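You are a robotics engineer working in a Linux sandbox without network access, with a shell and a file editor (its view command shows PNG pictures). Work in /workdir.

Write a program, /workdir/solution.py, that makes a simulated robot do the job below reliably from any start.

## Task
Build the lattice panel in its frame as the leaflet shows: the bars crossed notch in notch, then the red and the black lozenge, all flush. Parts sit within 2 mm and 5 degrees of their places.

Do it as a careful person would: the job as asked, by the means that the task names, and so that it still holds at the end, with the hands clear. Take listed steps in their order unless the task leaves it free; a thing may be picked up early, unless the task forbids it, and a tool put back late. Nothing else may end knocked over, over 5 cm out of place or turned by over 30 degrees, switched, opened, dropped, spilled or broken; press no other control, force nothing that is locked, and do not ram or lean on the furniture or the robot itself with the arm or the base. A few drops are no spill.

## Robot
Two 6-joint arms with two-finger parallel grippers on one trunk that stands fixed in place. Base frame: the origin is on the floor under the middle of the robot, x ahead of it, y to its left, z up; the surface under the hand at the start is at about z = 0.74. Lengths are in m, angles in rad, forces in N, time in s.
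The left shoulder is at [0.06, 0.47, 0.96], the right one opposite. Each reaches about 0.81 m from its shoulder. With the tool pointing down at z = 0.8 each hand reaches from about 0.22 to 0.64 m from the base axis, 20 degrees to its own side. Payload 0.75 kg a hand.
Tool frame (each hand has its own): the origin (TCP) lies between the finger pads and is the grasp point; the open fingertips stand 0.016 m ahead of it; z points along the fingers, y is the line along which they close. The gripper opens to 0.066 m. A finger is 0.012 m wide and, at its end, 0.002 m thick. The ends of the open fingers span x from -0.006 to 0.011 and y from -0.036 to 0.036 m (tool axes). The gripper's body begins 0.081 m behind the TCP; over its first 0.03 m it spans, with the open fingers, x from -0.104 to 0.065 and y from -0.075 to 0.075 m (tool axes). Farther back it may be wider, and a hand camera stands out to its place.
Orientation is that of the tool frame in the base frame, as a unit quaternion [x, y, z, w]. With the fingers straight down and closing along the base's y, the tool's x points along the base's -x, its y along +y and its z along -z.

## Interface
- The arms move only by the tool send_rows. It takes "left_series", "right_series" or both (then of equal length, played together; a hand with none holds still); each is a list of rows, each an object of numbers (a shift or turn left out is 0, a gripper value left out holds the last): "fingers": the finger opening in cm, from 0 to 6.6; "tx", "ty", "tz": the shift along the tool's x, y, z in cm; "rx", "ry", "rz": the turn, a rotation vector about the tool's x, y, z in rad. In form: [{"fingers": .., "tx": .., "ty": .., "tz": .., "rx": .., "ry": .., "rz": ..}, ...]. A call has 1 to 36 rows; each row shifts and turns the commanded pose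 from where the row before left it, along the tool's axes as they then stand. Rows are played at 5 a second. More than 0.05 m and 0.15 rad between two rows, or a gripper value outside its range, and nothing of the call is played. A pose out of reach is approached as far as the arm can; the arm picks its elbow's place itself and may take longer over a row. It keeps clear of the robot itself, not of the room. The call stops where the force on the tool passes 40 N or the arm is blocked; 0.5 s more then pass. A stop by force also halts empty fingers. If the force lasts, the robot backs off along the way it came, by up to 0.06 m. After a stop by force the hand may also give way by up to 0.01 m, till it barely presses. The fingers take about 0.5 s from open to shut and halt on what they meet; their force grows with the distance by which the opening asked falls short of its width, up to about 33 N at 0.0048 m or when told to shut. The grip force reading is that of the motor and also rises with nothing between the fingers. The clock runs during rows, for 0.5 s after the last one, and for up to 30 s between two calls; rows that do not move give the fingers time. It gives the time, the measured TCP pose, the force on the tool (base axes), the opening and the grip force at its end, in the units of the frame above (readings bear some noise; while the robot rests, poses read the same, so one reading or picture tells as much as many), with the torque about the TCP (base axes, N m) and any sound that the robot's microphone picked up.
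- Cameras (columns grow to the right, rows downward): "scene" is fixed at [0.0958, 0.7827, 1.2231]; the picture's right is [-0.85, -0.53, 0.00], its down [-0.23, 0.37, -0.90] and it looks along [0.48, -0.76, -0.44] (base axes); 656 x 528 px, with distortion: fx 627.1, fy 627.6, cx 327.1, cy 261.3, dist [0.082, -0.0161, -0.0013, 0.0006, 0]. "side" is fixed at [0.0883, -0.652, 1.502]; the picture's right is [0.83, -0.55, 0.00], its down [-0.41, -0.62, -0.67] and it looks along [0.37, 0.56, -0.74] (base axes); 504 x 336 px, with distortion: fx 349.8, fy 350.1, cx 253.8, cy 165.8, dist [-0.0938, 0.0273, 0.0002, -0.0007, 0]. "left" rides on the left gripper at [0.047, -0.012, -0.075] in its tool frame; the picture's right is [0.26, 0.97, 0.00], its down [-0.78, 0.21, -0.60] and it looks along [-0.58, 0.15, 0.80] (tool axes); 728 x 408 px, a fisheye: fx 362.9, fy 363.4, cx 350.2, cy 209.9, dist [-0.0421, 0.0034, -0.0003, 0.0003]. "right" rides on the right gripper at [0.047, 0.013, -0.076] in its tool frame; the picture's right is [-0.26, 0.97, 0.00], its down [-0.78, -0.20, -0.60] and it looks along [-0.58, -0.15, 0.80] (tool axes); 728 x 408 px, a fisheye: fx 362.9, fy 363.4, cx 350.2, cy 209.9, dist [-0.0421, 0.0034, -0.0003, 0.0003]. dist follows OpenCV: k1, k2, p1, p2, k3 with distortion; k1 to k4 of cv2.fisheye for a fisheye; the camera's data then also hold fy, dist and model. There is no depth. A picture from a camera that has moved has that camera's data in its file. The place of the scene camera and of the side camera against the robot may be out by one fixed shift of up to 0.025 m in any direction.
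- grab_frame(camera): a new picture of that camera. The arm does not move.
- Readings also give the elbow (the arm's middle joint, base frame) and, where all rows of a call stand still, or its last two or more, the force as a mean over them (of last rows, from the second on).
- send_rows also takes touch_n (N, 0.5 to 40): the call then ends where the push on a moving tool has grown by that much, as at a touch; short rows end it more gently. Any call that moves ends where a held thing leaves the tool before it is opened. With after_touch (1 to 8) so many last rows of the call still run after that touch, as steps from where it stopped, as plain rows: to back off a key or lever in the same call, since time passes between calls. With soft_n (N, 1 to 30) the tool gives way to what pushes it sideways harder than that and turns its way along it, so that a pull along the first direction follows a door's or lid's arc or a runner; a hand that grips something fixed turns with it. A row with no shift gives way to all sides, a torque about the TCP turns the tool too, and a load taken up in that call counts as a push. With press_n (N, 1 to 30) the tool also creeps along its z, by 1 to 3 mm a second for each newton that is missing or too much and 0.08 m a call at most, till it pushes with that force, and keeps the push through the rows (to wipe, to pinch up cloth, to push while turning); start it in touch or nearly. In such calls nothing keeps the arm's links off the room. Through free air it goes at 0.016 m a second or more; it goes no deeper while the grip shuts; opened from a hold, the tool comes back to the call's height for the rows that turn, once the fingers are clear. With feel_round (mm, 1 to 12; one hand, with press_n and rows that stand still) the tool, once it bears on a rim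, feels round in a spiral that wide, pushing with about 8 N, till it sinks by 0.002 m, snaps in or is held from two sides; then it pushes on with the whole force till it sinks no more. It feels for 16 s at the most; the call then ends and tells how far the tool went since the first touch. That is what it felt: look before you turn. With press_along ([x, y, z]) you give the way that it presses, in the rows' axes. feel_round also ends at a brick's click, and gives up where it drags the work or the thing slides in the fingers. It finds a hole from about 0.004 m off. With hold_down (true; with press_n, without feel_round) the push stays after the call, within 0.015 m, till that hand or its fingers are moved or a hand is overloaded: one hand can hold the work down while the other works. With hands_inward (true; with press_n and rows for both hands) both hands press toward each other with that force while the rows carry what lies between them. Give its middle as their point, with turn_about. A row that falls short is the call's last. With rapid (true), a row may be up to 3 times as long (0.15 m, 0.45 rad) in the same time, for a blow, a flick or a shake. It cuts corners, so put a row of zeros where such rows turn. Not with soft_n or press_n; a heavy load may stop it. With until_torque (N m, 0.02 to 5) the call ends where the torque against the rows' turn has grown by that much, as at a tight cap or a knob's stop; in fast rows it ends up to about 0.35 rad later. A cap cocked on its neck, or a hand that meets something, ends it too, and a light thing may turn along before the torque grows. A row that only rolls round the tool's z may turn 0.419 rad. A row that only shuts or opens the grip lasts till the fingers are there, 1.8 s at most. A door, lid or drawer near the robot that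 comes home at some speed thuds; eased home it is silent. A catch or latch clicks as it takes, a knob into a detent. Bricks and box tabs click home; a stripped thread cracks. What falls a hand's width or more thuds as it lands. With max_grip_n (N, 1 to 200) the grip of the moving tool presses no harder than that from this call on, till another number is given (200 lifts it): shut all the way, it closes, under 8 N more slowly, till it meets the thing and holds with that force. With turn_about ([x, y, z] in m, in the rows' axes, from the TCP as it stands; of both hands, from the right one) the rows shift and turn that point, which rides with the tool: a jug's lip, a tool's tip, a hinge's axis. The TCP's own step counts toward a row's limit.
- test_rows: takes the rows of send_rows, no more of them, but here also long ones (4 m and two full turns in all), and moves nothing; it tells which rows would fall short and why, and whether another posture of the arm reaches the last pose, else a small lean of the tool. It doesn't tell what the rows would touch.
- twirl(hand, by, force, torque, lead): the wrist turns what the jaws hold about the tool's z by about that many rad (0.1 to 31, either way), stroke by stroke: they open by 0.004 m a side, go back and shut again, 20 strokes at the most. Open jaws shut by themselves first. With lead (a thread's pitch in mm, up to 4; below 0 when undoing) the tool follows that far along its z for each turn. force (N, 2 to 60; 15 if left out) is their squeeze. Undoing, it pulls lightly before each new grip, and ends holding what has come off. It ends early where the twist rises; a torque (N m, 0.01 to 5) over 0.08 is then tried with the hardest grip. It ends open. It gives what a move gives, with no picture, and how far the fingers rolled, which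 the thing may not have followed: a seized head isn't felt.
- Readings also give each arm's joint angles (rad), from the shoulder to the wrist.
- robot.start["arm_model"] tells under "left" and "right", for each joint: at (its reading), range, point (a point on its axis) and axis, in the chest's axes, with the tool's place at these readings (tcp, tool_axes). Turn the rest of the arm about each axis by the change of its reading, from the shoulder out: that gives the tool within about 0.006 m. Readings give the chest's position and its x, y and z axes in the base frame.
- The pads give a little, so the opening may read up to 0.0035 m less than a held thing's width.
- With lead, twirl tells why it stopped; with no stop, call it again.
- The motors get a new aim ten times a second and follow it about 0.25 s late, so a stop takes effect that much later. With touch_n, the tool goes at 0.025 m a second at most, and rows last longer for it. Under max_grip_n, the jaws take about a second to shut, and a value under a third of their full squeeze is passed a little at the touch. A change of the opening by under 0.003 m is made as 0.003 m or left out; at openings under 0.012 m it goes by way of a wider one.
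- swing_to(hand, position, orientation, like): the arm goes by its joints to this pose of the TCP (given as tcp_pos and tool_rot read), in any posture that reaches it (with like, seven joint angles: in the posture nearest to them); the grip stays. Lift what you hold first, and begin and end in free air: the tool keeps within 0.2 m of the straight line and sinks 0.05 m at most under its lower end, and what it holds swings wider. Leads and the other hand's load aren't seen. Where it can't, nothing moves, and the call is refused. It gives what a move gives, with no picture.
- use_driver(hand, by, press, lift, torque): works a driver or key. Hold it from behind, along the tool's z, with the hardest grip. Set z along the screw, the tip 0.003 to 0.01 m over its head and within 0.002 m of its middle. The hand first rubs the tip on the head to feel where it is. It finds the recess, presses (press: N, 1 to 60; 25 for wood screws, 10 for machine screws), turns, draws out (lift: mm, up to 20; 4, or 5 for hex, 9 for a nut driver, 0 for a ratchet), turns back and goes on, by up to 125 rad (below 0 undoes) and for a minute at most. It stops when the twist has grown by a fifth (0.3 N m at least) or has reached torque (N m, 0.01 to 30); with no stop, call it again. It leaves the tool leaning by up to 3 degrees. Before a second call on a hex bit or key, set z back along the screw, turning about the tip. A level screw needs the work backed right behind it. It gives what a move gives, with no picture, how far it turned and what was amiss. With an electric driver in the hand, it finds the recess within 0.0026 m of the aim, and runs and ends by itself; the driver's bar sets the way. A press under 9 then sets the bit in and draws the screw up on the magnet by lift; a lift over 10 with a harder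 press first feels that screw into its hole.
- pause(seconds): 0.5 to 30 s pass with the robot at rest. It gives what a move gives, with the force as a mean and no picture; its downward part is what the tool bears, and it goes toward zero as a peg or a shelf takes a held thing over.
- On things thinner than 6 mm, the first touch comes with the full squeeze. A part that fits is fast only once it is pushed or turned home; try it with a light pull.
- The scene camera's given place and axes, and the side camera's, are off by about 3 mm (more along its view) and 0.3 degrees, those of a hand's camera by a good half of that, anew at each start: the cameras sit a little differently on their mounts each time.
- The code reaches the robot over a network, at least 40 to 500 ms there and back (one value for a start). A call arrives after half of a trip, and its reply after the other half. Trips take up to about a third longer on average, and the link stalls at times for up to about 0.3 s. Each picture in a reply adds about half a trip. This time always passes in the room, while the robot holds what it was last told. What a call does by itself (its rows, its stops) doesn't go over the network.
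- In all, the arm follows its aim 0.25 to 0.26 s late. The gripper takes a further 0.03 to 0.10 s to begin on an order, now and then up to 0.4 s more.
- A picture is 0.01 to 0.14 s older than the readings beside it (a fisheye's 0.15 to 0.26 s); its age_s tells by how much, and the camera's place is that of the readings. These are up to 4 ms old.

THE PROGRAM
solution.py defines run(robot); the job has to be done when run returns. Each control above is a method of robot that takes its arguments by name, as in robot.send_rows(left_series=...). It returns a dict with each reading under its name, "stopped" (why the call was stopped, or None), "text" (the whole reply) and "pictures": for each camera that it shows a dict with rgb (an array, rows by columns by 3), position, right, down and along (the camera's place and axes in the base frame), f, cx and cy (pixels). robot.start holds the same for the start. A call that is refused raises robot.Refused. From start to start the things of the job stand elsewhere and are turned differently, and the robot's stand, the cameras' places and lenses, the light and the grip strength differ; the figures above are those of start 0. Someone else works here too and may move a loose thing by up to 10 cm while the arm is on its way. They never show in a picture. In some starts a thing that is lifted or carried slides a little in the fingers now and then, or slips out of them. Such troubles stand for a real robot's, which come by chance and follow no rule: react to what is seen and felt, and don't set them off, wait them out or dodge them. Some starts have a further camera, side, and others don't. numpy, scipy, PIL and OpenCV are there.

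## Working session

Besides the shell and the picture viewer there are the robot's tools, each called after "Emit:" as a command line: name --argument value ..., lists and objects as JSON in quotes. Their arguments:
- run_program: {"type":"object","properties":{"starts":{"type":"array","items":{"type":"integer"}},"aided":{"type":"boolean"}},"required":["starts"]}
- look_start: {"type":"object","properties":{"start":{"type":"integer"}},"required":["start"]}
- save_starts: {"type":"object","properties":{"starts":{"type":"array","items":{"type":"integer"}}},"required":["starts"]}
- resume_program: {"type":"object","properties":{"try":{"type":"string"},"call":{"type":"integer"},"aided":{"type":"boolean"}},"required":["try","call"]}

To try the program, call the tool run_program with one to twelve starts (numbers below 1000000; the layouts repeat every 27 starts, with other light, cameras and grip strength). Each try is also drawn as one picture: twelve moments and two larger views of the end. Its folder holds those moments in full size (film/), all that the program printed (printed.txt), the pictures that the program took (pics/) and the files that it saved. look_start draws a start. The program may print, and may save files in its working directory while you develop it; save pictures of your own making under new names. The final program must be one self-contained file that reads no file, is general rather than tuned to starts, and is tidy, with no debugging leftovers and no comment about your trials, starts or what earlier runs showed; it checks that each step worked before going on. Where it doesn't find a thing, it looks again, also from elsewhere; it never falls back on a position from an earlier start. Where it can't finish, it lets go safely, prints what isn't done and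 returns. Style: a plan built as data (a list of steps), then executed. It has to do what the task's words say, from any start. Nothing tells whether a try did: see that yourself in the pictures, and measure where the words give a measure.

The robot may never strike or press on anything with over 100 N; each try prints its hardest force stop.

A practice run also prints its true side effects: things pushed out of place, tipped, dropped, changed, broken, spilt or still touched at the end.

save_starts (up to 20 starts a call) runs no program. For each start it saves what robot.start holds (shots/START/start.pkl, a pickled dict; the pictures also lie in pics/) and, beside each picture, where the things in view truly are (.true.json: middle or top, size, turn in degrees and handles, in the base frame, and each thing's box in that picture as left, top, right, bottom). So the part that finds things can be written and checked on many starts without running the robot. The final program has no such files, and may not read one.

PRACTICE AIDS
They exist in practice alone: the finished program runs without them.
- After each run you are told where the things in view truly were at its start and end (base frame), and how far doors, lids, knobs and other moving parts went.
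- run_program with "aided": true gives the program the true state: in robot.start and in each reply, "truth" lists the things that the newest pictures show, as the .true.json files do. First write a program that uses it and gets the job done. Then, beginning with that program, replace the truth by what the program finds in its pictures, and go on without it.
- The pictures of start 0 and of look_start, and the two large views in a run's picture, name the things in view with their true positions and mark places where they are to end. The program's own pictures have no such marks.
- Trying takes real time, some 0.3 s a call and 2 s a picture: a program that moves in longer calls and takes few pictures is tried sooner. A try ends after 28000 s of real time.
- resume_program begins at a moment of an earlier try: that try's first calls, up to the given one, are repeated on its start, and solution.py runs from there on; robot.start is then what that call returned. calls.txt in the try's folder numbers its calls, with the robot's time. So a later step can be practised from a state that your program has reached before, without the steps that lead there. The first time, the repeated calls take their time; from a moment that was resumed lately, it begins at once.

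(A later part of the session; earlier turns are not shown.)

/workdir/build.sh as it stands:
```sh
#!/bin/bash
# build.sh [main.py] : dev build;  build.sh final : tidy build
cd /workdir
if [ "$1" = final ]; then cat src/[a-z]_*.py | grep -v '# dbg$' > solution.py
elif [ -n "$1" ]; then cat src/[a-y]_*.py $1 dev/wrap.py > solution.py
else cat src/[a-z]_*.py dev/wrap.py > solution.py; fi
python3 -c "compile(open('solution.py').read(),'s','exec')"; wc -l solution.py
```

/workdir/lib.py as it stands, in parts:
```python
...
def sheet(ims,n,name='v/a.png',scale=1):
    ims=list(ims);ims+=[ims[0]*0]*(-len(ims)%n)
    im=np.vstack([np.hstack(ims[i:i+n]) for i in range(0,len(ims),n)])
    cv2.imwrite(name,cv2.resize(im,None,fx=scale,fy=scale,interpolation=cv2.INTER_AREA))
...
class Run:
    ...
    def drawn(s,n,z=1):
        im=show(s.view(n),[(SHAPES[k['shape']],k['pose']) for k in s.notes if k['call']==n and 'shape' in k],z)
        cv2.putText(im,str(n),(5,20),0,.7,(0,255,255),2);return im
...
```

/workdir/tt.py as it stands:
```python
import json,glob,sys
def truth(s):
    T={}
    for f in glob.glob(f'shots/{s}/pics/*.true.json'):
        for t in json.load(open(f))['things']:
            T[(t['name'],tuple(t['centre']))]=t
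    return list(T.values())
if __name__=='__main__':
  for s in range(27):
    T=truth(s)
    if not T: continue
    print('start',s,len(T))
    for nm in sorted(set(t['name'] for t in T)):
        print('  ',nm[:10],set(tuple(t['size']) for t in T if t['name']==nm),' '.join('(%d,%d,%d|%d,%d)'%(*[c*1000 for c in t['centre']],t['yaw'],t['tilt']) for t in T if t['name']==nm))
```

Emit:
run_program --starts '[44,48,51,52,57,68,80,60,92]' --aided true

```text
start 44: the program ran to its end; ended at 1506 s after 749 calls; force stops 0; side effects: none; picture: runs/024_start44/film.png
truly, at the start (base frame, m): lattice frame middle [0.518, 0.061, 0.752], turned -93.0 degrees; notched lattice bar middle [0.46, 0.415, 0.756], turned 0.0 degrees; notched lattice bar middle [0.46, 0.381, 0.756], turned 0.0 degrees; notched lattice bar middle [0.46, 0.347, 0.756], turned 0.0 degrees; notched lattice bar middle [0.46, 0.313, 0.756], turned 0.0 degrees; notched lattice bar middle [0.46, 0.279, 0.756], turned 0.0 degrees; notched lattice bar middle [0.466, 0.489, 0.75], turned -176.0 degrees; red lacquered slat middle [0.467, -0.426, 0.749], turned -38.0 degrees; red lacquered slat middle [0.408, -0.301, 0.755], turned 0.0 degrees; red lacquered slat middle [0.604, -0.139, 0.749], turned -54.0 degrees; red lacquered slat middle [0.608, -0.25, 0.749], turned 109.0 degrees; black lacquered slat middle [0.288, 0.065, 0.749], turned -106.0 degrees; black lacquered slat middle [0.314, -0.216, 0.749], turned 143.0 degrees; black lacquered slat middle [0.408, -0.267, 0.755], turned 0.0 degrees; black lacquered slat middle [0.624, -0.34, 0.749], turned -120.0 degrees; black lacquered slat middle [0.426, -0.118, 0.749], turned -10.0 degrees
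truly, at the end (base frame, m): lattice frame middle [0.506, 0.059, 0.752], turned -95.0 degrees; notched lattice bar middle [0.505, 0.059, 0.754], turned -5.0 degrees; notched lattice bar middle [0.5, 0.002, 0.754], turned -5.0 degrees; notched lattice bar middle [0.51, 0.117, 0.754], turned -5.0 degrees; notched lattice bar middle [0.563, 0.054, 0.754], turned -95.0 degrees; notched lattice bar middle [0.505, 0.06, 0.754], turned -95.0 degrees; notched lattice bar middle [0.448, 0.065, 0.754], turned 85.0 degrees; red lacquered slat middle [0.303, -0.098, 0.743], turned 3.0 degrees; red lacquered slat middle [0.408, -0.301, 0.755], turned 0.0 degrees; red lacquered slat middle [0.604, -0.139, 0.749], turned -54.0 degrees; red lacquered slat middle [0.608, -0.25, 0.749], turned 109.0 degrees; black lacquered slat middle [0.329, -0.12, 0.749], turned -180.0 degrees; black lacquered slat middle [0.314, -0.216, 0.749], turned 143.0 degrees; black lacquered slat middle [0.408, -0.267, 0.755], turned 0.0 degrees; black lacquered slat middle [0.624, -0.34, 0.749], turned -120.0 degrees; black lacquered slat middle [0.426, -0.118, 0.749], turned -10.0 degrees
fit lower bar 3: the bar does not sit flush
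fit upper bar 2: injected drop
fit red slat 1: a red slat is not where it was
fit red slat 1: injected drop
fit red slat 1: the part cannot be taken
fit red slat 1: the part cannot be taken
fit red slat 1: the part cannot be taken
fit red slat 1: the part cannot be taken
fit red slat 1: the part cannot be taken
Not done: fit red slat 1, fit red slat 2, fit red slat 3, fit red slat 4, fit black slat 1, fit black slat 2, fit black slat 3, fit black slat 4, fit black slat 5, fit black slat 6, fit black slat 7, fit black slat 8, put the frame back
real 2231 cpu 176 calls 749

start 48: the program ran to its end; ended at 1316 s after 688 calls; force stops 0; side effects: none; picture: runs/024_start48/film.png
truly, at the start (base frame, m): lattice frame middle [0.503, -0.001, 0.752], turned -97.0 degrees; notched lattice bar middle [0.515, 0.402, 0.756], turned 16.0 degrees; notched lattice bar middle [0.525, 0.369, 0.756], turned 16.0 degrees; notched lattice bar middle [0.534, 0.337, 0.756], turned 16.0 degrees; notched lattice bar middle [0.544, 0.304, 0.756], turned 16.0 degrees; notched lattice bar middle [0.553, 0.271, 0.756], turned 16.0 degrees; notched lattice bar middle [0.563, 0.239, 0.756], turned 16.0 degrees; red lacquered slat middle [0.407, -0.182, 0.749], turned 178.0 degrees; red lacquered slat middle [0.667, -0.43, 0.749], turned 142.0 degrees; red lacquered slat middle [0.545, -0.485, 0.749], turned 23.0 degrees; red lacquered slat middle [0.618, -0.363, 0.749], turned 151.0 degrees; black lacquered slat middle [0.49, -0.171, 0.743], turned -171.0 degrees; black lacquered slat middle [0.653, -0.247, 0.749], turned 75.0 degrees; black lacquered slat middle [0.327, -0.315, 0.749], turned -113.0 degrees; black lacquered slat middle [0.32, -0.389,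 0.749], turned -160.0 degrees; black lacquered slat middle [0.322, -0.146, 0.749], turned -103.0 degrees
truly, at the end (base frame, m): 
fit red slat 1: a red slat is not where it was
fit red slat 4: injected drop
fit black slat 1: injected drop
The panel is built.
real 2171 cpu 125 calls 688

start 51: the program ran to its end; ended at 1446 s after 687 calls; force stops 0; side effects: none; picture: runs/024_start51/film.png
truly, at the start (base frame, m): lattice frame middle [0.538, -0.03, 0.752], turned -90.0 degrees; notched lattice bar middle [0.562, 0.337, 0.756], turned 9.0 degrees; notched lattice bar middle [0.568, 0.303, 0.756], turned 9.0 degrees; notched lattice bar middle [0.574, 0.27, 0.756], turned 9.0 degrees; notched lattice bar middle [0.579, 0.236, 0.756], turned 9.0 degrees; notched lattice bar middle [0.585, 0.203, 0.756], turned 9.0 degrees; notched lattice bar middle [0.59, 0.169, 0.756], turned 9.0 degrees; red lacquered slat middle [0.358, -0.14, 0.749], turned 24.0 degrees; red lacquered slat middle [0.669, -0.254, 0.749], turned 12.0 degrees; red lacquered slat middle [0.606, -0.516, 0.749], turned 115.0 degrees; red lacquered slat middle [0.661, -0.302, 0.749], turned -4.0 degrees; black lacquered slat middle [0.458, -0.265, 0.755], turned 0.0 degrees; black lacquered slat middle [0.537, -0.23, 0.749], turned -177.0 degrees; black lacquered slat middle [0.375, -0.362, 0.749], turned 47.0 degrees; black lacquered slat middle [0.421, -0.551, 0.749], turned 36.0 degrees; black lacquered slat middle [0.657, -0.396, 0.749], turned 141.0 degrees
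truly, at the end (base frame, m): 
fit red slat 3: injected drop
fit red slat 4: injected drop
fit black slat 1: injected drop
The panel is built.
real 2275 cpu 117 calls 687

start 52: the program ran to its end; ended at 1548 s after 793 calls; force stops 0; side effects: none; picture: runs/024_start52/film.png
truly, at the start (base frame, m): lattice frame middle [0.483, 0.106, 0.752], turned -92.0 degrees; notched lattice bar middle [0.538, 0.491, 0.756], turned -28.0 degrees; notched lattice bar middle [0.522, 0.46, 0.756], turned -28.0 degrees; notched lattice bar middle [0.506, 0.43, 0.756], turned -28.0 degrees; notched lattice bar middle [0.491, 0.4, 0.756], turned -28.0 degrees; notched lattice bar middle [0.475, 0.37, 0.756], turned -28.0 degrees; notched lattice bar middle [0.459, 0.34, 0.756], turned -28.0 degrees; red lacquered slat middle [0.627, -0.085, 0.749], turned -168.0 degrees; red lacquered slat middle [0.408, -0.251, 0.755], turned 0.0 degrees; red lacquered slat middle [0.393, -0.404, 0.749], turned -173.0 degrees; red lacquered slat middle [0.512, -0.285, 0.755], turned 0.0 degrees; black lacquered slat middle [0.408, -0.115, 0.755], turned 0.0 degrees; black lacquered slat middle [0.393, -0.073, 0.749], turned -158.0 degrees; black lacquered slat middle [0.29, 0.038, 0.749], turned -77.0 degrees; black lacquered slat middle [0.597, -0.347, 0.749], turned -99.0 degrees; black lacquered slat middle [0.3, -0.161, 0.749], turned -35.0 degrees
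truly, at the end (base frame, m): 
bring the frame within reach: a black slat is not where it was
fit lower bar 1: injected drop
fit red slat 2: injected drop
fit red slat 3: injected drop
fit red slat 4: a red slat is not where it was
The panel is built.
real 2434 cpu 172 calls 793

start 57: the program ran to its end; ended at 1487 s after 694 calls; force stops 0; side effects: none; picture: runs/024_start57/film.png
truly, at the start (base frame, m): lattice frame middle [0.491, 0.094, 0.752], turned -89.0 degrees; notched lattice bar middle [0.434, 0.455, 0.756], turned 2.0 degrees; notched lattice bar middle [0.435, 0.421, 0.756], turned 2.0 degrees; notched lattice bar middle [0.436, 0.387, 0.756], turned 2.0 degrees; notched lattice bar middle [0.437, 0.353, 0.756], turned 2.0 degrees; notched lattice bar middle [0.438, 0.319, 0.756], turned 2.0 degrees; notched lattice bar middle [0.439, 0.285, 0.756], turned 2.0 degrees; red lacquered slat middle [0.3, -0.276, 0.749], turned 84.0 degrees; red lacquered slat middle [0.637, -0.317, 0.749], turned 178.0 degrees; red lacquered slat middle [0.512, -0.183, 0.755], turned 0.0 degrees; red lacquered slat middle [0.707, -0.211, 0.749], turned -48.0 degrees; black lacquered slat middle [0.523, -0.384, 0.749], turned -45.0 degrees; black lacquered slat middle [0.308, -0.157, 0.749], turned -71.0 degrees; black lacquered slat middle [0.573, -0.064, 0.749], turned 172.0 degrees; black lacquered slat middle [0.408, -0.285, 0.755], turned 0.0 degrees; black lacquered slat middle [0.512, -0.115, 0.755], turned 0.0 degrees
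truly, at the end (base frame, m): 
fit upper bar 2: injected drop
fit upper bar 2: a bar is not where it was
fit red slat 1: a red slat is not where it was
fit red slat 2: a red slat is not where it was
The panel is built.
real 2396 cpu 177 calls 694

start 68: the program ran to its end; ended at 2153 s after 1072 calls; force stops 0; side effects: none; picture: runs/024_start68/film.png
truly, at the start (base frame, m): lattice frame middle [0.498, -0.007, 0.752], turned -94.0 degrees; notched lattice bar middle [0.491, 0.379, 0.756], turned 9.0 degrees; notched lattice bar middle [0.496, 0.346, 0.756], turned 9.0 degrees; notched lattice bar middle [0.502, 0.312, 0.756], turned 9.0 degrees; notched lattice bar middle [0.507, 0.278, 0.756], turned 9.0 degrees; notched lattice bar middle [0.512, 0.245, 0.756], turned 9.0 degrees; notched lattice bar middle [0.518, 0.211, 0.756], turned 9.0 degrees; red lacquered slat middle [0.408, -0.249, 0.755], turned 0.0 degrees; red lacquered slat middle [0.417, -0.171, 0.749], turned -179.0 degrees; red lacquered slat middle [0.674, -0.191, 0.749], turned -159.0 degrees; red lacquered slat middle [0.355, -0.467, 0.749], turned -55.0 degrees; black lacquered slat middle [0.52, -0.482, 0.749], turned -109.0 degrees; black lacquered slat middle [0.292, -0.373, 0.749], turned -53.0 degrees; black lacquered slat middle [0.592, -0.198, 0.743], turned -113.0 degrees; black lacquered slat middle [0.422, -0.47, 0.749], turned -44.0 degrees; black lacquered slat middle [0.66, -0.277, 0.749], turned 46.0 degrees
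truly, at the end (base frame, m): lattice frame middle [0.485, -0.009, 0.752], turned -95.0 degrees; notched lattice bar middle [0.489, 0.049, 0.754], turned -5.0 degrees; notched lattice bar middle [0.485, -0.009, 0.754], turned -5.0 degrees; notched lattice bar middle [0.48, -0.067, 0.754], turned -5.0 degrees; notched lattice bar middle [0.542, -0.013, 0.754], turned -95.0 degrees; notched lattice bar middle [0.485, -0.009, 0.754], turned -95.0 degrees; notched lattice bar middle [0.427, -0.004, 0.754], turned -94.0 degrees; red lacquered slat middle [0.511, -0.04, 0.753], turned 40.0 degrees; red lacquered slat middle [0.516, 0.017, 0.753], turned -50.0 degrees; red lacquered slat middle [0.458, 0.023, 0.753], turned -140.0 degrees; red lacquered slat middle [0.454, -0.035, 0.753], turned -49.0 degrees; black lacquered slat middle [0.521, 0.075, 0.753], turned -50.0 degrees; black lacquered slat middle [0.396, -0.031, 0.753], turned -49.0 degrees; black lacquered slat middle [0.595, -0.201, 0.743], turned -113.0 degrees; black lacquered slat middle [0.574, 0.013, 0.753], turned 130.0 degrees; black lacquered slat middle [0.569, -0.045, 0.753], turned 40.0 degrees
fit lower bar 2: no such part is in sight and within reach
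fit lower bar 3: injected drop
fit red slat 2: a red slat is not where it was
fit red slat 4: a red slat is not where it was
fit black slat 7: injected drop
fit black slat 8: a black slat is not where it was
fit black slat 8: a black slat is not where it was
fit black slat 8: a black slat is not where it was
fit black slat 8: a black slat is not where it was
fit black slat 8: a black slat is not where it was
fit black slat 8: a black slat is not where it was
fit black slat 8: a black slat is not where it was
Not done: fit black slat 8, put the frame back
real 3415 cpu 258 calls 1072

start 80: the program ran to its end; ended at 1531 s after 819 calls; force stops 0; side effects: none; picture: runs/024_start80/film.png
truly, at the start (base frame, m): lattice frame middle [0.545, -0.043, 0.752], turned -88.0 degrees; notched lattice bar middle [0.614, 0.335, 0.756], turned -1.0 degrees; notched lattice bar middle [0.614, 0.301, 0.756], turned -1.0 degrees; notched lattice bar middle [0.613, 0.267, 0.756], turned -1.0 degrees; notched lattice bar middle [0.649, 0.439, 0.75], turned 3.0 degrees; notched lattice bar middle [0.612, 0.199, 0.756], turned -1.0 degrees; notched lattice bar middle [0.611, 0.165, 0.756], turned -1.0 degrees; red lacquered slat middle [0.518, -0.552, 0.749], turned -18.0 degrees; red lacquered slat middle [0.422, -0.225, 0.749], turned 27.0 degrees; red lacquered slat middle [0.734, -0.284, 0.749], turned 69.0 degrees; red lacquered slat middle [0.41, -0.436, 0.749], turned -50.0 degrees; black lacquered slat middle [0.508, -0.265, 0.755], turned 0.0 degrees; black lacquered slat middle [0.51, -0.502, 0.749], turned -24.0 degrees; black lacquered slat middle [0.388, -0.334, 0.749], turned -103.0 degrees; black lacquered slat middle [0.508,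 -0.435, 0.755], turned 0.0 degrees; black lacquered slat middle [0.781, -0.396, 0.749], turned 40.0 degrees
truly, at the end (base frame, m): 
fit red slat 1: a red slat is not where it was
fit red slat 2: a red slat is not where it was
fit red slat 2: injected drop
fit red slat 3: injected drop
fit red slat 3: a red slat is not where it was
fit red slat 3: a red slat is not where it was
fit red slat 3: a red slat is not where it was
fit red slat 3: a red slat is not where it was
fit red slat 3: a red slat is not where it was
fit red slat 3: a red slat is not where it was
Not done: fit red slat 3, fit red slat 4, fit black slat 1, fit black slat 2, fit black slat 3, fit black slat 4, fit black slat 5, fit black slat 6, fit black slat 7, fit black slat 8, put the frame back
real 2482 cpu 199 calls 819

start 60: the program ran to its end; ended at 1492 s after 813 calls; force stops 0; side effects: none; picture: runs/024_start60/film.png
truly, at the start (base frame, m): 
truly, at the end (base frame, m): 
fit lower bar 3: injected drop
fit upper bar 1: injected drop
fit upper bar 3: injected drop
fit red slat 4: injected drop
fit black slat 2: injected drop
The panel is built.
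real 2500 cpu 190 calls 813

start 92: the program ran to its end; ended at 1394 s after 769 calls; force stops 0; side effects: none; picture: runs/024_start92/film.png
truly, at the start (base frame, m): 
truly, at the end (base frame, m): lattice frame middle [0.449, 0.049, 0.752], turned -177.0 degrees; notched lattice bar middle [0.449, 0.049, 0.754], turned 3.0 degrees; notched lattice bar middle [0.446, 0.107, 0.754], turned 3.0 degrees; notched lattice bar middle [0.452, -0.008, 0.754], turned 3.0 degrees; notched lattice bar middle [0.507, 0.052, 0.754], turned -87.0 degrees; notched lattice bar middle [0.449, 0.049, 0.754], turned -87.0 degrees; notched lattice bar middle [0.391, 0.046, 0.754], turned -87.0 degrees; red lacquered slat middle [0.421, 0.019, 0.753], turned -42.0 degrees; red lacquered slat middle [0.476, 0.08, 0.753], turned 138.0 degrees; red lacquered slat middle [0.418, 0.077, 0.753], turned 48.0 degrees; red lacquered slat middle [0.479, 0.022, 0.753], turned -132.0 degrees; black lacquered slat middle [0.473, 0.138, 0.753], turned 138.0 degrees; black lacquered slat middle [0.537, 0.025, 0.753], turned 47.0 degrees; black lacquered slat middle [0.534, 0.083, 0.753], turned 138.0 degrees; black lacquered slat middle [0.482, -0.036, 0.753], turned 48.0 degrees; black lacquered slat middle [0.363, 0.016, 0.753], turned -42.0 degrees
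fit upper bar 2: injected drop
fit upper bar 3: a bar is not where it was
fit red slat 2: a red slat is not where it was
fit red slat 2: injected drop
fit red slat 2: the fingers came down on something by the red slat
fit red slat 2: a red slat is not where it was
The panel is built.
real 2381 cpu 186 calls 769
```

```bash
cd /workdir && ./build.sh && W=600 python3 dev/h1.py '024*' | grep -v '^  [0-9]*: [^!]*$' | sed 's/ is not where it was/ gone/g; s/injected //g' | cut -c1-420
```

```text
2094 solution.py
024_start44 Pr-1/5 61 h92 D h89 DRAG 
  89: MOVED!part62 Pl-12/0 69 Pl-12/0 91 h100 I1 h96 26 15 6 -0 [69 0.3 -0.2] 
  109: Pl-12/0 67 h100 I2 h82 26 15 7 4 s4 s4 [33 14.6 -2.0] PRESS4.1 [24 16.3 -3.8] PRESS2.7 [25 13.4 -2.8] !!150 the bar does not sit flush!! T57 
  241: Pl-17/0 92 h97 MOVED!frame52 I4 !!250 drop!! T67 
  335: MOVED!part68 Pr1/0 0 !!338 a red slat gone!! T74 
  387: Pr1/0 78 h100 Drail !!396 drop!! T82 
  445: 82 SLIDE 83 84 SLIDE 84 84 SLIDE 83 !!469 the part cannot be taken!! 
  510: 84 SLIDE 84 84 SLIDE 85 84 SLIDE 84 !!534 the part cannot be taken!! 
  575: 84 SLIDE 83 84 SLIDE 84 84 SLIDE 84 !!599 the part cannot be taken!! 
  640: 85 SLIDE 83 83 SLIDE 84 83 SLIDE 85 !!664 the part cannot be taken!! 
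  705: 84 SLIDE 60 82 83 SLIDE 61 82 !!725 the part cannot be taken!! DRAG
024_start48 MOVED!part20 Pr-1/0 51 Pr-1/0 69 Pr-1/0 68 h45 D h100 DRAG 
  191: MOVED!part54 Pr-1/5 1 !!194 a red slat gone!! T79 
  316: Pr4/10 78 h100 I9 !!325 drop!! T79 
  392: Pr-1/5 63 h15 D !!401 drop!! T61 
024_start51 MOVED!part23 Pr-1/0 73 Pr-1/0 79 h100 D h100 DRAG 
  233: MOVED!part22 Pr-1/0 75 Pr-1/0 82 h100 I7 h97 27 13 4 -0 [80 1.1 0.4] 
  254: Pr1/0 79 h100 I8 !!263 drop!! T83 
  316: Pr-1/20 79 h81 I9 !!325 drop!! T76 
  376: Pr1/35 67 h13 D h31 Pl-1/15 70 h50 I10 !!401 drop!! T59 
  580: Pr-1/10 69 h3 MOVED!frame28 I14 h84(1,0|3) 24 12 6 1 s-0 [73 0.1 0.3] 
024_start52 MOVED!part76 Pl1/0 4 !!46 a black slat gone!! T66 Pl1/0 68 h100 D h79 Pr4/0 68 h100 D h100 DRAG 
  139: Pl12/0 89 h100 I0 !!148 drop!! T51 
  345: Pr-1/5 74 h95 I7 !!355 drop!! T64 
  452: Pr-1/10 66 h100 I8 !!461 drop!! T79 
  514: MOVED!part72 Pr-1/30 6R! !!516 a red slat gone!! T72 
024_start57 Pr1/35 61 h100 D h91 Pl1/0 67 h91 D h100 DRAG 
  159: Pl12/10 91 h100 I4 !!168 drop!! T43 
  217: MOVED!fixture89 Pl12/10 31 !!219 a bar gone!! T47 T66 
  313: MOVED!part60 Pr1/10 0 !!316 a red slat gone!! T79 
  400: MOVED!part50 Pr-1/5 20 !!403 a red slat gone!! T80 
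024_start60 
  81: Pl-12/0 89 h98 I2 h98 24 16 11 s10 s10 I2 !!99 drop!! T59 
  168: Pl-12/25 86 h98 I3 !!177 drop!! T62 
  245: Pl-17/5 90 h100 MOVED!frame22 I4 h94 27 14 6 -1 [72 -0.1 -0.1] 
  264: Pl-17/0 91 h100 I5 !!273 drop!! T60 
  344: Pr-1/0 80 h89 D h100 MOVED!part42 Pl1/5 45 Pl1/5 78 Pl1/5 78 h100 I6 h91 25 15 6 -1 [73 -0.0 0.3] 
  383: MOVED!part37 Pr-1/5 73 Pr-1/5 80 h89 I7 h92 23 13 2 -1 [77 0.3 0.4] 
  423: Pr-1/20 75 h97 I9 !!432 drop!! T72 
  545: Pr-1/5 66 h94 D h100 Pl1/5 57 h89(-0,1|3) I11 !!571 drop!! T63 
024_start68 DRAG 
  74: MOVED!fixture85 Pl-12/0 73R! Pl-12/15 85R! !!78 no such part is in sight and within reach!! 
  138: Pl-12/0 92 h100 I2 !!147 drop!! T65 
  305: MOVED!part64 Pr1/5 0 !!308 a red slat gone!! T77 
  394: MOVED!part42 Pr-1/25 4 !!396 a red slat gone!! T75 
  607: Pr-1/25 78 h100 I16 !!616 drop!! T56 
  697: 73 SLIDE Pr-18/15 0R! !!706 a black slat gone!! T67 
  755: 76 SLIDE Pr-18/15 0 !!763 a black slat gone!! T68 
  812: 76 SLIDE Pr-18/15 0 !!820 a black slat gone!! T76 
  869: 74 SLIDE Pr-18/15 0 !!877 a black slat gone!! T70 
  926: 77 SLIDE Pr-18/15 1 !!934 a black slat gone!! T78 
  983: 73 SLIDE Pr-18/15 0 !!991 a black slat gone!! T73 
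  1040: 77 SLIDE Pr-18/15 0 !!1048 a black slat gone!! DRAG
024_start80 DRAG 
  200: MOVED!part36 Pr-1/0 8 !!203 a red slat gone!! T81 
  286: MOVED!part67 Pr1/0 0 !!289 a red slat gone!! T72 
  338: Pr1/0 81 h95 I7 !!347 drop!! T80 
  444: Pl-1/0 77 h97 Drail !!454 drop!! T74 
  503: 73 SLIDE Pl18/15 1 !!511 a red slat gone!! T78 
  560: 76 SLIDE Pl-18/15 1 !!568 a red slat gone!! T76 
  617: 77 SLIDE Pl-18/15 1 !!625 a red slat gone!! T78 
  674: 78 SLIDE Pl-18/15 1 !!682 a red slat gone!! T75 
  731: 77 SLIDE Pl18/15 1 !!739 a red slat gone!! T77 
  788: 78 SLIDE Pl-18/15 1 !!796 a red slat gone!! DRAG
024_start92 DRAG 
  131: Pl-17/0 87 h99 I4 !!140 drop!! T61 
  191: MOVED!part89 Pl12/10 10 !!193 a bar gone!! T58 
  296: MOVED!part46 Pr1/20 29 !!299 a red slat gone!! T72 
  348: Pr1/20 72 h89 I7 !!357 drop!! T73 
  406: Pr-18/5 73 !!411 the fingers came down on something by the red slat!! 
  452: Pr-18/20 5 !!454 a red slat gone!! T45 
```

```bash
cd /workdir && cat dev/lib.py | head -60; cat dev/l1.py; python3 dev/l1.py 024_start68 697 712 -f | cut -c1-260
```

```text
from lib import *
# timeline of notes: l1.py RUN [from to]
R=Run(sys.argv[1]);a,b=(int(sys.argv[2]),int(sys.argv[3])) if len(sys.argv)>3 else (0,1e9)
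np.set_printoptions(precision=1,suppress=True,linewidth=200)
def mm(v): return np.r_[v[:3]/MM,v[3:]/DEG] if len(v)==6 else v/MM
def pl(m): return '(%d %d %d|%d)'%(*m[:3,3]/MM,yaw_of(m)/DEG)
def lean(g): return np.arctan2(g[0,2],-g[2,2])/DEG
for n in R.notes:
    if not a<=n['call']<=b: continue
    t=n['tag'];o=R.calls[n['call']-1].get('out',{}) if n['call'] else {}
    if t=='follow':
        if '-f' in sys.argv: s='%s n=%d miss %s w=%.1f F=%s'%(n['hand'],n['n'],mm(gap(n['tool'],n['target'])),o[n['hand']+'_grip_width']/MM,np.array(o[n['hand']+'_wrist_force']))+pl(n['tool'])
        else: continue
    elif t=='stock': s=' '.join(p['kind'][:3]+str(p['roll'])+pl(p['place']) for p in n['loose'])
    elif t=='cal': s='%d %s'%(n['n'],pl(n['frame']))
    elif t=='shift': s='%s %.1f %.1f'%(n['shift']/MM,n['cost'],n['unshifted'])
    elif t in('step','trouble'): s='== '+n['text']
    elif t=='pick': s='%s %s %s tip %s lean %d cost %.1f open %.0f'%(n['hand'],n['kind'],pl(n['place']),carry(n['grip'],TIP)/MM,lean(n['grip']),n['cost'],n['opening']/MM)
    elif t=='loose': s='sup %.2f score %.2f %s %s'%(n['support'],n['score'],mm(n['step']),n['roll'])
    elif t in('reach','left'): s=str(mm(n['miss']))
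    elif t=='held': s='sup %.2f tries %s %s'%(n['support'],np.round(np.r_[n['tries']][[0,np.argmax(n['tries'])]]*100),mm(n['step']))
    elif t=='options': continue
    elif t in('frame','offered'): s='sup %.2f seen %.2f %s'%(n['support'],n.get('seen',0),mm(n['step']))
    elif t=='insert': s='%s slot %d cost %.1f lean %d'%(n['hand'],n['slot'],n['cost'],lean(inverse(n['held'])))
    elif t=='height': s=str(mm(n['at']))
    elif t=='slot': s='sup %s seen %.2f ends %s'%(np.round(np.array(n['support'])*100),n['seen'],n['ends']/MM)
    elif t=='set_down': s=n['hand']+pl(n['spot'])
    elif t=='drag': s='%s %s %s'%(n['hand'],n['shift']/MM,carry(n['grip'],TIP)/MM)
    elif t=='dragged': s='%s %s'%(n['lag']/MM,mm(n['miss']))
    else: s=str({k:v for k,v in n.items() if k not in('tag','call','pose')})
    print(n['call'],'%ds'%o.get('clock',0),t,s)
697 0s frame sup 0.80 seen 0.00 [-0.1 -0.1 -0.5  0.1  0.   0.1]
697 0s slot sup [79. 76. 76.] seen 0.00 ends [ 0.4 -0. ]
697 0s step == fit black slat 8
698 1406s follow left n=13 miss [-0.2  0.3 -1.2 -0.   0.1 -0.2] w=66.1 F=[ 0.3 -0.5 -1.9](249 420 1058|179)
699 1409s follow right n=14 miss [ 0.   0.2  0.7 -0.   0.1 -0.2] w=65.8 F=[-6.2 -3.5  0.3](562 -197 816|164)
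700 0s loose sup 0.73 score 0.00 [-1.   0.2  0.1 -0.1 -0.2  0. ] (1, 1)
700 0s slide {'shift': array([ 0., -0.,  0.]), 'place': array([[ 0.4, -0.9, -0. ,  0.6],
       [ 0.9,  0.4,  0. , -0.2],
       [ 0. , -0. ,  1. ,  0.7],
       [ 0. ,  0. ,  0. ,  1. ]]), 'state': {'arms': {'left': ('arm', {'hand': 'left', 'q': array([-0.2, -0.5,  2.1, -0. ,  1.6, -0.3]), 'opening': 0.0661, 'stopped': None, 'aim': array([[-1. , -0. , -0. ,  0.2],
       [-0. ,  1. , -0. ,  0.4],
       [ 0. , -0. , -1. ,  1.1],
       [ 0. ,  0. ,  0. ,  1. ]]), 'given_mount': array([[ 0.3, -0.8, -0.6,  0. ],
       [ 1. ,  0.2,  0.2, -0. ],
       [-0. , -0.6,  0.8, -0.1],
       [ 0. ,  0. ,  0. ,  1. ]]), 'model': ('model', {'hand': 'left', 'mount': array([[ 0.3, -0.8, -0.6,  0. ],
       [ 1. ,  0.2,  0.2, -0. ],
       [ 0. , -0.6,  0.8, -0.1],
       [ 0. ,  0. ,  0. ,  1. ]]), 'offsets': array([-0.,  0., -0.,  0., -0.,  0., -0., -0., -0.]), 'cast': array([0., 0., 0.])}), 'lead_error': array([[ 0.,  0., -0., -0.,  0., -0.],
       [-0.,  0., -0.,  0., -0., -0.]]), 'held': None}), 'right': ('arm', {'hand': 'right', 'q': array([ 0.6,  0.9,  1.1, -0.2,  1.1,  0.9]), 'opening': 0.0658, 'stopped': None, 'aim': array([[-0.9,  0.3,  0.2,  0.6],
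       [ 0.3,  1. , -0. , -0.2],
       [-0.2,  0. , -1. ,  0.8],
       [ 0. ,  0. ,  0. ,  1. ]]), 'given_mount': array([[-0.3, -0.8, -0.6,  0. ],
       [ 1. , -0.2, -0.2,  0. ],
       [-0. , -0.6,  0.8, -0.1],
       [ 0. ,  0. ,  0. ,  1. ]]), 'model': ('model', {'hand': 'right', 'mount': array([[-0.3, -0.8, -0.6,  0. ],
       [ 1. , -0.2, -0.2,  0. ],
       [-0. , -0.6,  0.8, -0.1],
       [ 0. ,  0. ,  0. ,  1. ]]), 'offsets': array([-0., -0.,  0.,  0.,  0., -0.,  0.,  0.,  0.]), 'cast': array([0., 0., 0.])}), 'lead_error': array([[-0., -0., -0.,  0.,  0., -0.],
       [-0.,  0., -0., -0.,  0., -0.]]), 'held': None})}, 'frame': array([[ 1. ,  0.1,  0. ,  0.4],
       [-0.1,  1. ,  0. ,  0. ],
       [ 0. ,  0. ,  1. ,  0.8],
       [ 0. ,  0. ,  0. ,  1. ]]), 'home': array([[ 1. ,  0.1,  0. ,  0.5],
       [-0.1,  1. ,  0. , -0. ],
       [ 0. ,  0. ,  1. ,  0.8],
       [ 0. ,  0. ,  0. ,  1. ]]), 'surveys': 5, 'filled': [('slot', 0), ('slot', 1), ('slot', 2), ('slot', 3), ('slot', 4), ('slot', 5), ('slot', 6), ('slot', 7), ('slot', 8), ('slot', 9), ('slot', 10), ('slot', 11), ('slot', 12), ('slot', 13), ('slot', 14), 
       [ 0.9,  0.4,  0. , -0.2],
       [ 0. , -0. ,  1. ,  0.7],
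       [ 0. ,  0. ,  0. ,  1. ]]), 1, False)], 'astray': [], 'misses': [], 'table': array([[[ 0. , -1. ,  0. ,  0.7],
        [ 1. ,  0. ,  0. ,  1. ],
        [ 0. ,  1. , -0. ,  0.7],
        [-1. ,  0. ,  0. , -0.2],
        [ 0. ,  0. ,  1. ,  1.7],
        [-0. , -0. , -1. ,  0.3],
        [-0. , -0. , -1. ,  0.3],
        [-0. , -0. , -1. ,  0.3]]]), 'fixtures': array([[[-0. , -1. ,  0. ,  0.4],
        [ 1. , -0. ,  0. ,  0.6],
        [ 0. ,  1. , -0. , -0.2],
        [-1. ,  0. ,  0. , -0.4],
        [ 0. ,  0. ,  1. ,  0.8],
        [-0. , -0. , -1. ,  0.3],
        [-0. , -0. , -1. ,  0.3],
        [-0. , -0. , -1. ,  0.3]],

       [[-0.2, -1. ,  0. ,  0.5],
        [ 1. , -0.2,  0. ,  1. ],
        [ 0.2,  1. , -0. , -0.2],
        [-1. ,  0.2,  0. , -0.9],
        [ 0. ,  0. ,  1. ,  0.8],
        [-0. , -0. , -1. ,  0.3],
        [-0. , -0. , -1. ,  0.3],
        [-0. , -0. , -1. ,  0.3]],

       [[-0.9, -0.4,  0. , -1. ],
        [ 0.4, -0.9,  0. , -0. ],
        [ 0.9,  0.4, -0. ,  1.1],
        [-0.4,  0.9,  0. ,  0.1],
        [ 0. ,  0. ,  1. ,  0.8],
        [-0. , -0. , -1. ,  0.3],
        [-0. , -0. , -1. ,  0.3],
        [-0. , -0. , -1. ,  0.3]],

       [[-1. , -0.1,  0. , -0.4],
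        [ 0.1, -1. ,  0. , -0.1],
        [ 1. ,  0.1, -0. ,  0.5],
        [-0.1,  1. ,  0. ,  0.3],
        [ 0. ,  0. ,  1. ,  0.8],
        [-0. , -0. , -1. ,  0.3],
        [-0. , -0. , -1. ,  0.3],
        [-0. , -0. , -1. ,  0.3]],

       [[-1. , -0.1,  0. , -0.6],
        [ 0.1, -1. ,  0. , -0.1],
        [ 1. ,  0.1, -0. ,  0.6],
        [-0.1,  1. ,  0. ,  0.3],
        [ 0. ,  0. ,  1. ,  0.8],
        [-0. , -0. , -1. ,  0.3],
        [-0. , -0. , -1. ,  0.3],
        [-0. , -0. , -1. ,  0.3]]]), 'leaflet': array([[[-0.9,  0. ,  0.4, -0.4],
        [-0.5,  0.9,  0. , -0.2],
        [-0.5, -0.9,  0. , -0.2]]])}}
701 1412s follow right n=5 miss [ 1.8  0.2  2.   0.2 -0.3 -0.3] w=0.0 F=[-6.6 -3.4  0.4](591 -204 775|164)
702 1414s follow right n=5 miss [ 3.5  1.5  8.8  0.2 -0.8  0. ] w=0.0 F=[-3.  -2.   6.8](592 -203 763|164)
703 1417s follow right n=12 miss [-1.5  3.2  1.9  0.2  0.2  0.4] w=0.0 F=[-8.1 -3.4  1.8](618 -227 756|165)
704 1420s follow right n=6 miss [ 2.   0.1  3.1  0.3 -0.4 -0. ] w=0.0 F=[ 7.7  3.8 -3. ](620 -227 779|165)
704 1420s pick right black (617 -227 743|66) tip [-18.   -0.   -2.5] lean 15 cost 8.0 open 34
705 1424s follow right n=18 miss [ 0.8 -0.5  0.1 -0.1 -0.2 -0.1] w=66.1 F=[ 6.5  1.8 -1.9](597 -275 807|-113)
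706 0s loose sup 0.00 score 0.00 [-0.1 -0.   6.   0.   0.2 -0.2] (1, 0)
706 0s trouble == a black slat is not where it was
710 1430s follow right n=9 miss [-0.9 -0.7 -1.2 -0.  -0.1 -0. ] w=66.1 F=[ 1.3  0.5 -2.3](596 -276 852|-113)
712 1435s follow right n=13 miss [ 0.2 -0.2  0.3 -0.   0.2  0.1] w=66.1 F=[2.2 0.8 1. ](250 -420 1060|-179)cat: dev/lib.py: No such file or directory
```

```bash
cd /workdir && ls dev | tr '\n' ' '; cat r; cat dev/mb.py; cat dev/n2.py; ls *.py; grep -n "class Run" -A40 lib.py | head -80
```

```text
a1.py a2.py a3.py a4.py b1.py b2.py b3.py b4.py b5.py b6.py c1.py c2.py c3.py c4.py d1.py d2.py d3.py d4.py d5.py d6.py d7.py d8.py d9.py drops.py e.py e1.py e2.py e3.py e4.py ed.py ends.py ev.py f1.py f2.py f3.py f4.py f5.py f6.py f7.py f8.py film.py g1.py g2.py g3.py h1.py i1.py i2.py i3.py i4.py i5.py j1.py j2.py j3.py k0.py l1.py m1.py mb.py mkres.py moves.py n1.py n2.py n3.py plot.py pp.py replay.py res.py rs.py t1.py t2.py tmp.py v0.py wrap.py x1.py x2.py x20.py x3.py x4.py #!/bin/bash
cd /workdir; rm -f v/a.png; PYTHONPATH=$PYTHONPATH:/workdir python3 "$@"
from lib import *
def mock(run,call=None):
    "a bench with the run's models and stock"
    R=Run(run)
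    b=Bench({})
    st=[k for k in R.notes if k['tag']=='stock' and (call is None or k['call']<=call)][-1 if call else 0]
    b.frame=b.home=st['frame'];b.table,b.fixtures,b.leaflet=st['table'],st['fixtures'],st['leaflet']
    b.loose=[Part(p['kind'],p['place'],p['roll']) for p in st['loose']]
    for h in HANDS:
        a=Arm.__new__(Arm);a.hand=h;a.model=R.models[h];a.held=None;a.q=a.model.joints(resting_pose(h));a.opening=OPEN;b.arms[h]=a
    return R,b
from lib import *
exec(open('dev/wrap.py').read().split('def note(')[0])
def case(run,call):
    R=Run(run);n=[m for m in R.notes if m['tag']=='trace' and m['call']<call][-1]
    b=Bench({});b.__dict__.update(dec(n['state']))
    return R,b,[R.view(k) for k in R.shots if n['call']<k<=call],Part(n['kind'],n['place'])
if __name__=='__main__':
    ims=[]
    for a in sys.argv[1:]:
        run,call=a.split(':');R,b,V,lost=case(run,int(call))
        f=[m for m in R.notes if m['tag']=='traced' and m['call']==int(call)][0]
        for v in V:
            im=show(v,[(lost.shape,f['pose'])],1,scen=b.panel());dots(im,v.pixels(lost.place[None,:3,3]),(0,255,255),1,30);ims.append(im)
    sheet(ims,4,scale=.62)
lib.py
solution.py
tt.py
24:class Run:
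25-    def __init__(s,pat,base=None):
26-        s.dir=sorted(glob.glob(f'/workdir/runs/{pat}'))[-1];d=pickle.load(open(s.dir+'/log.pkl','rb'));s.__dict__.update(d)
27-        if base: b=Run(base);s.given,s.models=b.given,b.models
28-        else:
29-            s.given={h:inverse(read_pose(s.start,h))@camera_pose(s.pics[h]) for h in HANDS}
30-            c=[n for n in s.notes if n['tag']=='cal'];s.models={h:ArmModel(**c[-1]['models'][h]) if c else ArmModel(h,s.given[h]) for h in HANDS}
31-        s.shots=[i+1 for i,c in enumerate(s.calls) if c['name']=='grab_frame']
32-        s.files=sorted([f for f in glob.glob(s.dir+'/pics/*.png') if '/000_' not in f],key=lambda f:int(os.path.basename(f).split('_')[0]))
33-        if base: s.files=s.files[-len(s.shots):]
34-    def picture(s,n):
35-        c=s.calls[n-1];h=c['args']['camera'];return dict(c['pics'][h],rgb=cv2.imread(s.files[s.shots.index(n)])[...,::-1].copy())
36-    def view(s,n):
37-        h=s.calls[n-1]['args']['camera'];w=[c['out'][h+'_grip_width'] for c in s.calls[:n] if h+'_grip_width' in c.get('out',{})]
38-        return View(h,s.picture(n),w[-1],s.given[h]).calibrate(s.models[h])
39-    def drawn(s,n,z=1):
40-        im=show(s.view(n),[(SHAPES[k['shape']],k['pose']) for k in s.notes if k['call']==n and 'shape' in k],z)
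41-        cv2.putText(im,str(n),(5,20),0,.7,(0,255,255),2);return im
42-def surveyed(s):
43-    "views, models, frame of a recorded survey"
44-    if os.path.exists(f'/workdir/runs/007_start{s}') and not glob.glob(f'/workdir/runs/0[1-9][2-9]_start{s}'):
45-        L=[l for l in pickle.load(open(f'/workdir/runs/007_start{s}/log.pkl','rb')) if 'pic' in l]
46-        M,F=pickle.load(open(f'/workdir/v/cal{s}.pkl','rb'))
47-        V=[View(l['h'],l['pic'],.066,inverse(read_pose(l['r'],l['h']))@camera_pose(l['pic'])) for l in L]
48-        return [v.calibrate(M[v.hand]) for v in V],M,F
49-    for d in sorted(glob.glob(f'/workdir/runs/*_start{s}'))[::-1]:
50-        if os.path.exists(d+'/log.pkl') and any(n['tag']=='cal' for n in pickle.load(open(d+'/log.pkl','rb'))['notes']): break
51-    R=Run(os.path.basename(d));c=[n for n in R.notes if n['tag']=='cal'][0]
52-    return [R.view(n) for n in R.shots if n<=c['call']],R.models,c['frame']
```

```bash
cd /workdir && sed -i "s/if k not in('tag','call','pose')})/if k not in('tag','call','pose','state','place','m','options')})/" dev/l1.py && cat > dev/o1.py <<'EOF'
from lib import *
ims=[]
for run,calls in (('024_start68',(700,706)),('024_start80',(506,511)),('024_start44',(448,454))):
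    R=Run(run)
    for c in calls:
        c=min(R.shots,key=lambda k:abs(k-c));ims.append(R.drawn(c))
sheet(ims,2,scale=.9)
EOF
./r dev/o1.py; python3 dev/l1.py 024_start44 445 460 -f | cut -c1-200; python3 dev/l1.py 024_start80 503 511 -f | cut -c1-200
```

```text
445 0s strays {}
445 0s traced {'shape': 'red', 'support': np.float64(0.8239885269267275), 'roll': 1}
445 0s stock red1(314 -103 743|2) red0(606 -252 749|109) red0(604 -142 749|126) red0(406 -303 756|-1) bla0(571 -305 749|90) bla0(371 -434 749|54) bla0(622 -343 749|61) bla0(313 -218 749|143) bla0(510 
445 0s step == fit red slat 1
446 966s follow right n=6 miss [ 1.  -0.8  1.2 -0.1 -0.   0. ] w=65.8 F=[ 2.5  4.5 -1.1](310 -119 820|-104)
447 0s loose sup 0.82 score 0.00 [ 0.   0.5 -0.3  0.   0.   0.4] (1, 1)
447 0s slide {'shift': array([-0.,  0.,  0.])}
448 968s follow right n=5 miss [ 0.9 -0.6  0.1  0.2  0.1 -0.1] w=0.0 F=[-2.3 -2.2  1.8](315 -99 772|-105)
449 970s follow right n=5 miss [ 2.5  1.4  9.1  0.5 -0.1 -0.1] w=0.0 F=[ -6.7 -11.5  20.6](317 -97 762|-105)
450 973s follow right n=7 miss [ 9.   1.5  9.6  1.1 -1.1 -0.3] w=0.0 F=[4.3 3.7 5. ](303 -97 763|-105)
451 975s follow right n=6 miss [ 0.5  2.2  1.7  0.1 -0.   0.1] w=0.0 F=[ 0.9  0.9 -2.1](304 -95 784|-105)
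452 977s follow right n=4 miss [-0.6  0.5  0.1 -0.   0.2 -0.1] w=66.0 F=[ 2.3  4.1 -2.2](298 -116 819|-105)
453 0s loose sup 0.83 score 0.00 [ 9.7 -0.9 -0.3  0.3  0.1  0.1] (1, 1)
454 979s follow right n=2 miss [ 0.3  0.4  0.   0.1  0.  -0.1] w=66.0 F=[-2.4 -3.4  0.2](308 -117 818|-105)
455 0s loose sup 0.84 score 0.00 [ 0.1  0.  -0.   0.1 -0.  -0. ] (1, 1)
455 0s slide {'shift': array([-0.,  0.,  0.])}
456 982s follow right n=5 miss [-0.6  0.6  0.1 -0.  -0.1 -0. ] w=0.0 F=[-1.8 -2.8  1. ](313 -98 772|-105)
457 984s follow right n=5 miss [ 0.3  1.5  9.4  0.1 -0.1  0.3] w=0.0 F=[ -8.1 -13.   21.6](314 -97 762|-104)
458 986s follow right n=7 miss [10.4  1.8  9.9  1.3 -1.  -0.8] w=0.0 F=[4.9 2.8 5.6](304 -96 763|-105)
459 989s follow right n=6 miss [-0.9  1.8  1.2  0.   0.1 -0. ] w=0.0 F=[-0.1  0.9 -2.8](303 -95 784|-105)
460 990s follow right n=4 miss [-0.4  2.   0.8 -0.   0.   0. ] w=66.0 F=[ 2.1  3.9 -2.2](298 -113 819|-104)
503 0s strays {}
503 0s traced {'shape': 'red', 'support': np.float64(0.7354698897973949), 'roll': 1}
503 0s stock red1(419 142 745|-176) red0(737 -282 749|70) bla0(786 -395 749|37) bla0(715 -389 749|114) bla0(512 -265 755|0) bla0(514 -502 749|157) bla0(616 -298 755|0) bla0(656 -212 749|172) bla0(392 
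503 0s step == fit red slat 3
504 938s follow left n=20 miss [ 0.3 -0.4  0.7 -0.1 -0.1 -0.1] w=66.1 F=[-2.3  1.   0.8](415 157 821|104)
505 0s loose sup 0.73 score 0.00 [ 0.3  0.5 -0.8  0.   0.1  0.5] (1, 1)
505 0s slide {'shift': array([-0.,  0.,  0.])}
506 940s follow left n=5 miss [ 0.5  1.9  1.2  0.1 -0.1 -0.1] w=0.0 F=[-3.2  2.7  1.5](421 141 774|104)
507 942s follow left n=5 miss [ 1.7  0.2 10.8 -0.4 -0.1  0.1] w=0.0 F=[-9.2  9.5 20.4](422 140 765|105)
508 945s follow left n=12 miss [ 1.5 -1.3  1.6 -0.2 -0.3  0.1] w=0.0 F=[ 4.3 -2.9 -2.4](415 178 756|105)
509 947s follow left n=6 miss [ 0.7 -0.5  0.9 -0.1 -0.1 -0. ] w=0.0 F=[ 0.3 -0.6 -3.7](415 177 777|105)
509 947s pick left red (414 180 744|-176) tip [18.   0.  -2.5] lean -15 cost 8.2 open 34
510 952s follow left n=20 miss [ 0.6 -0.7 -0.3  0.1  0.   0.1] w=66.1 F=[-0.8 -0.9  2.5](363 183 807|-174)
511 0s loose sup 0.01 score 0.00 [-0.2  0.3 -0.1 -0.1 -0.1 -0.5] (1, 1)
511 0s trouble == a red slat is not where it was
```

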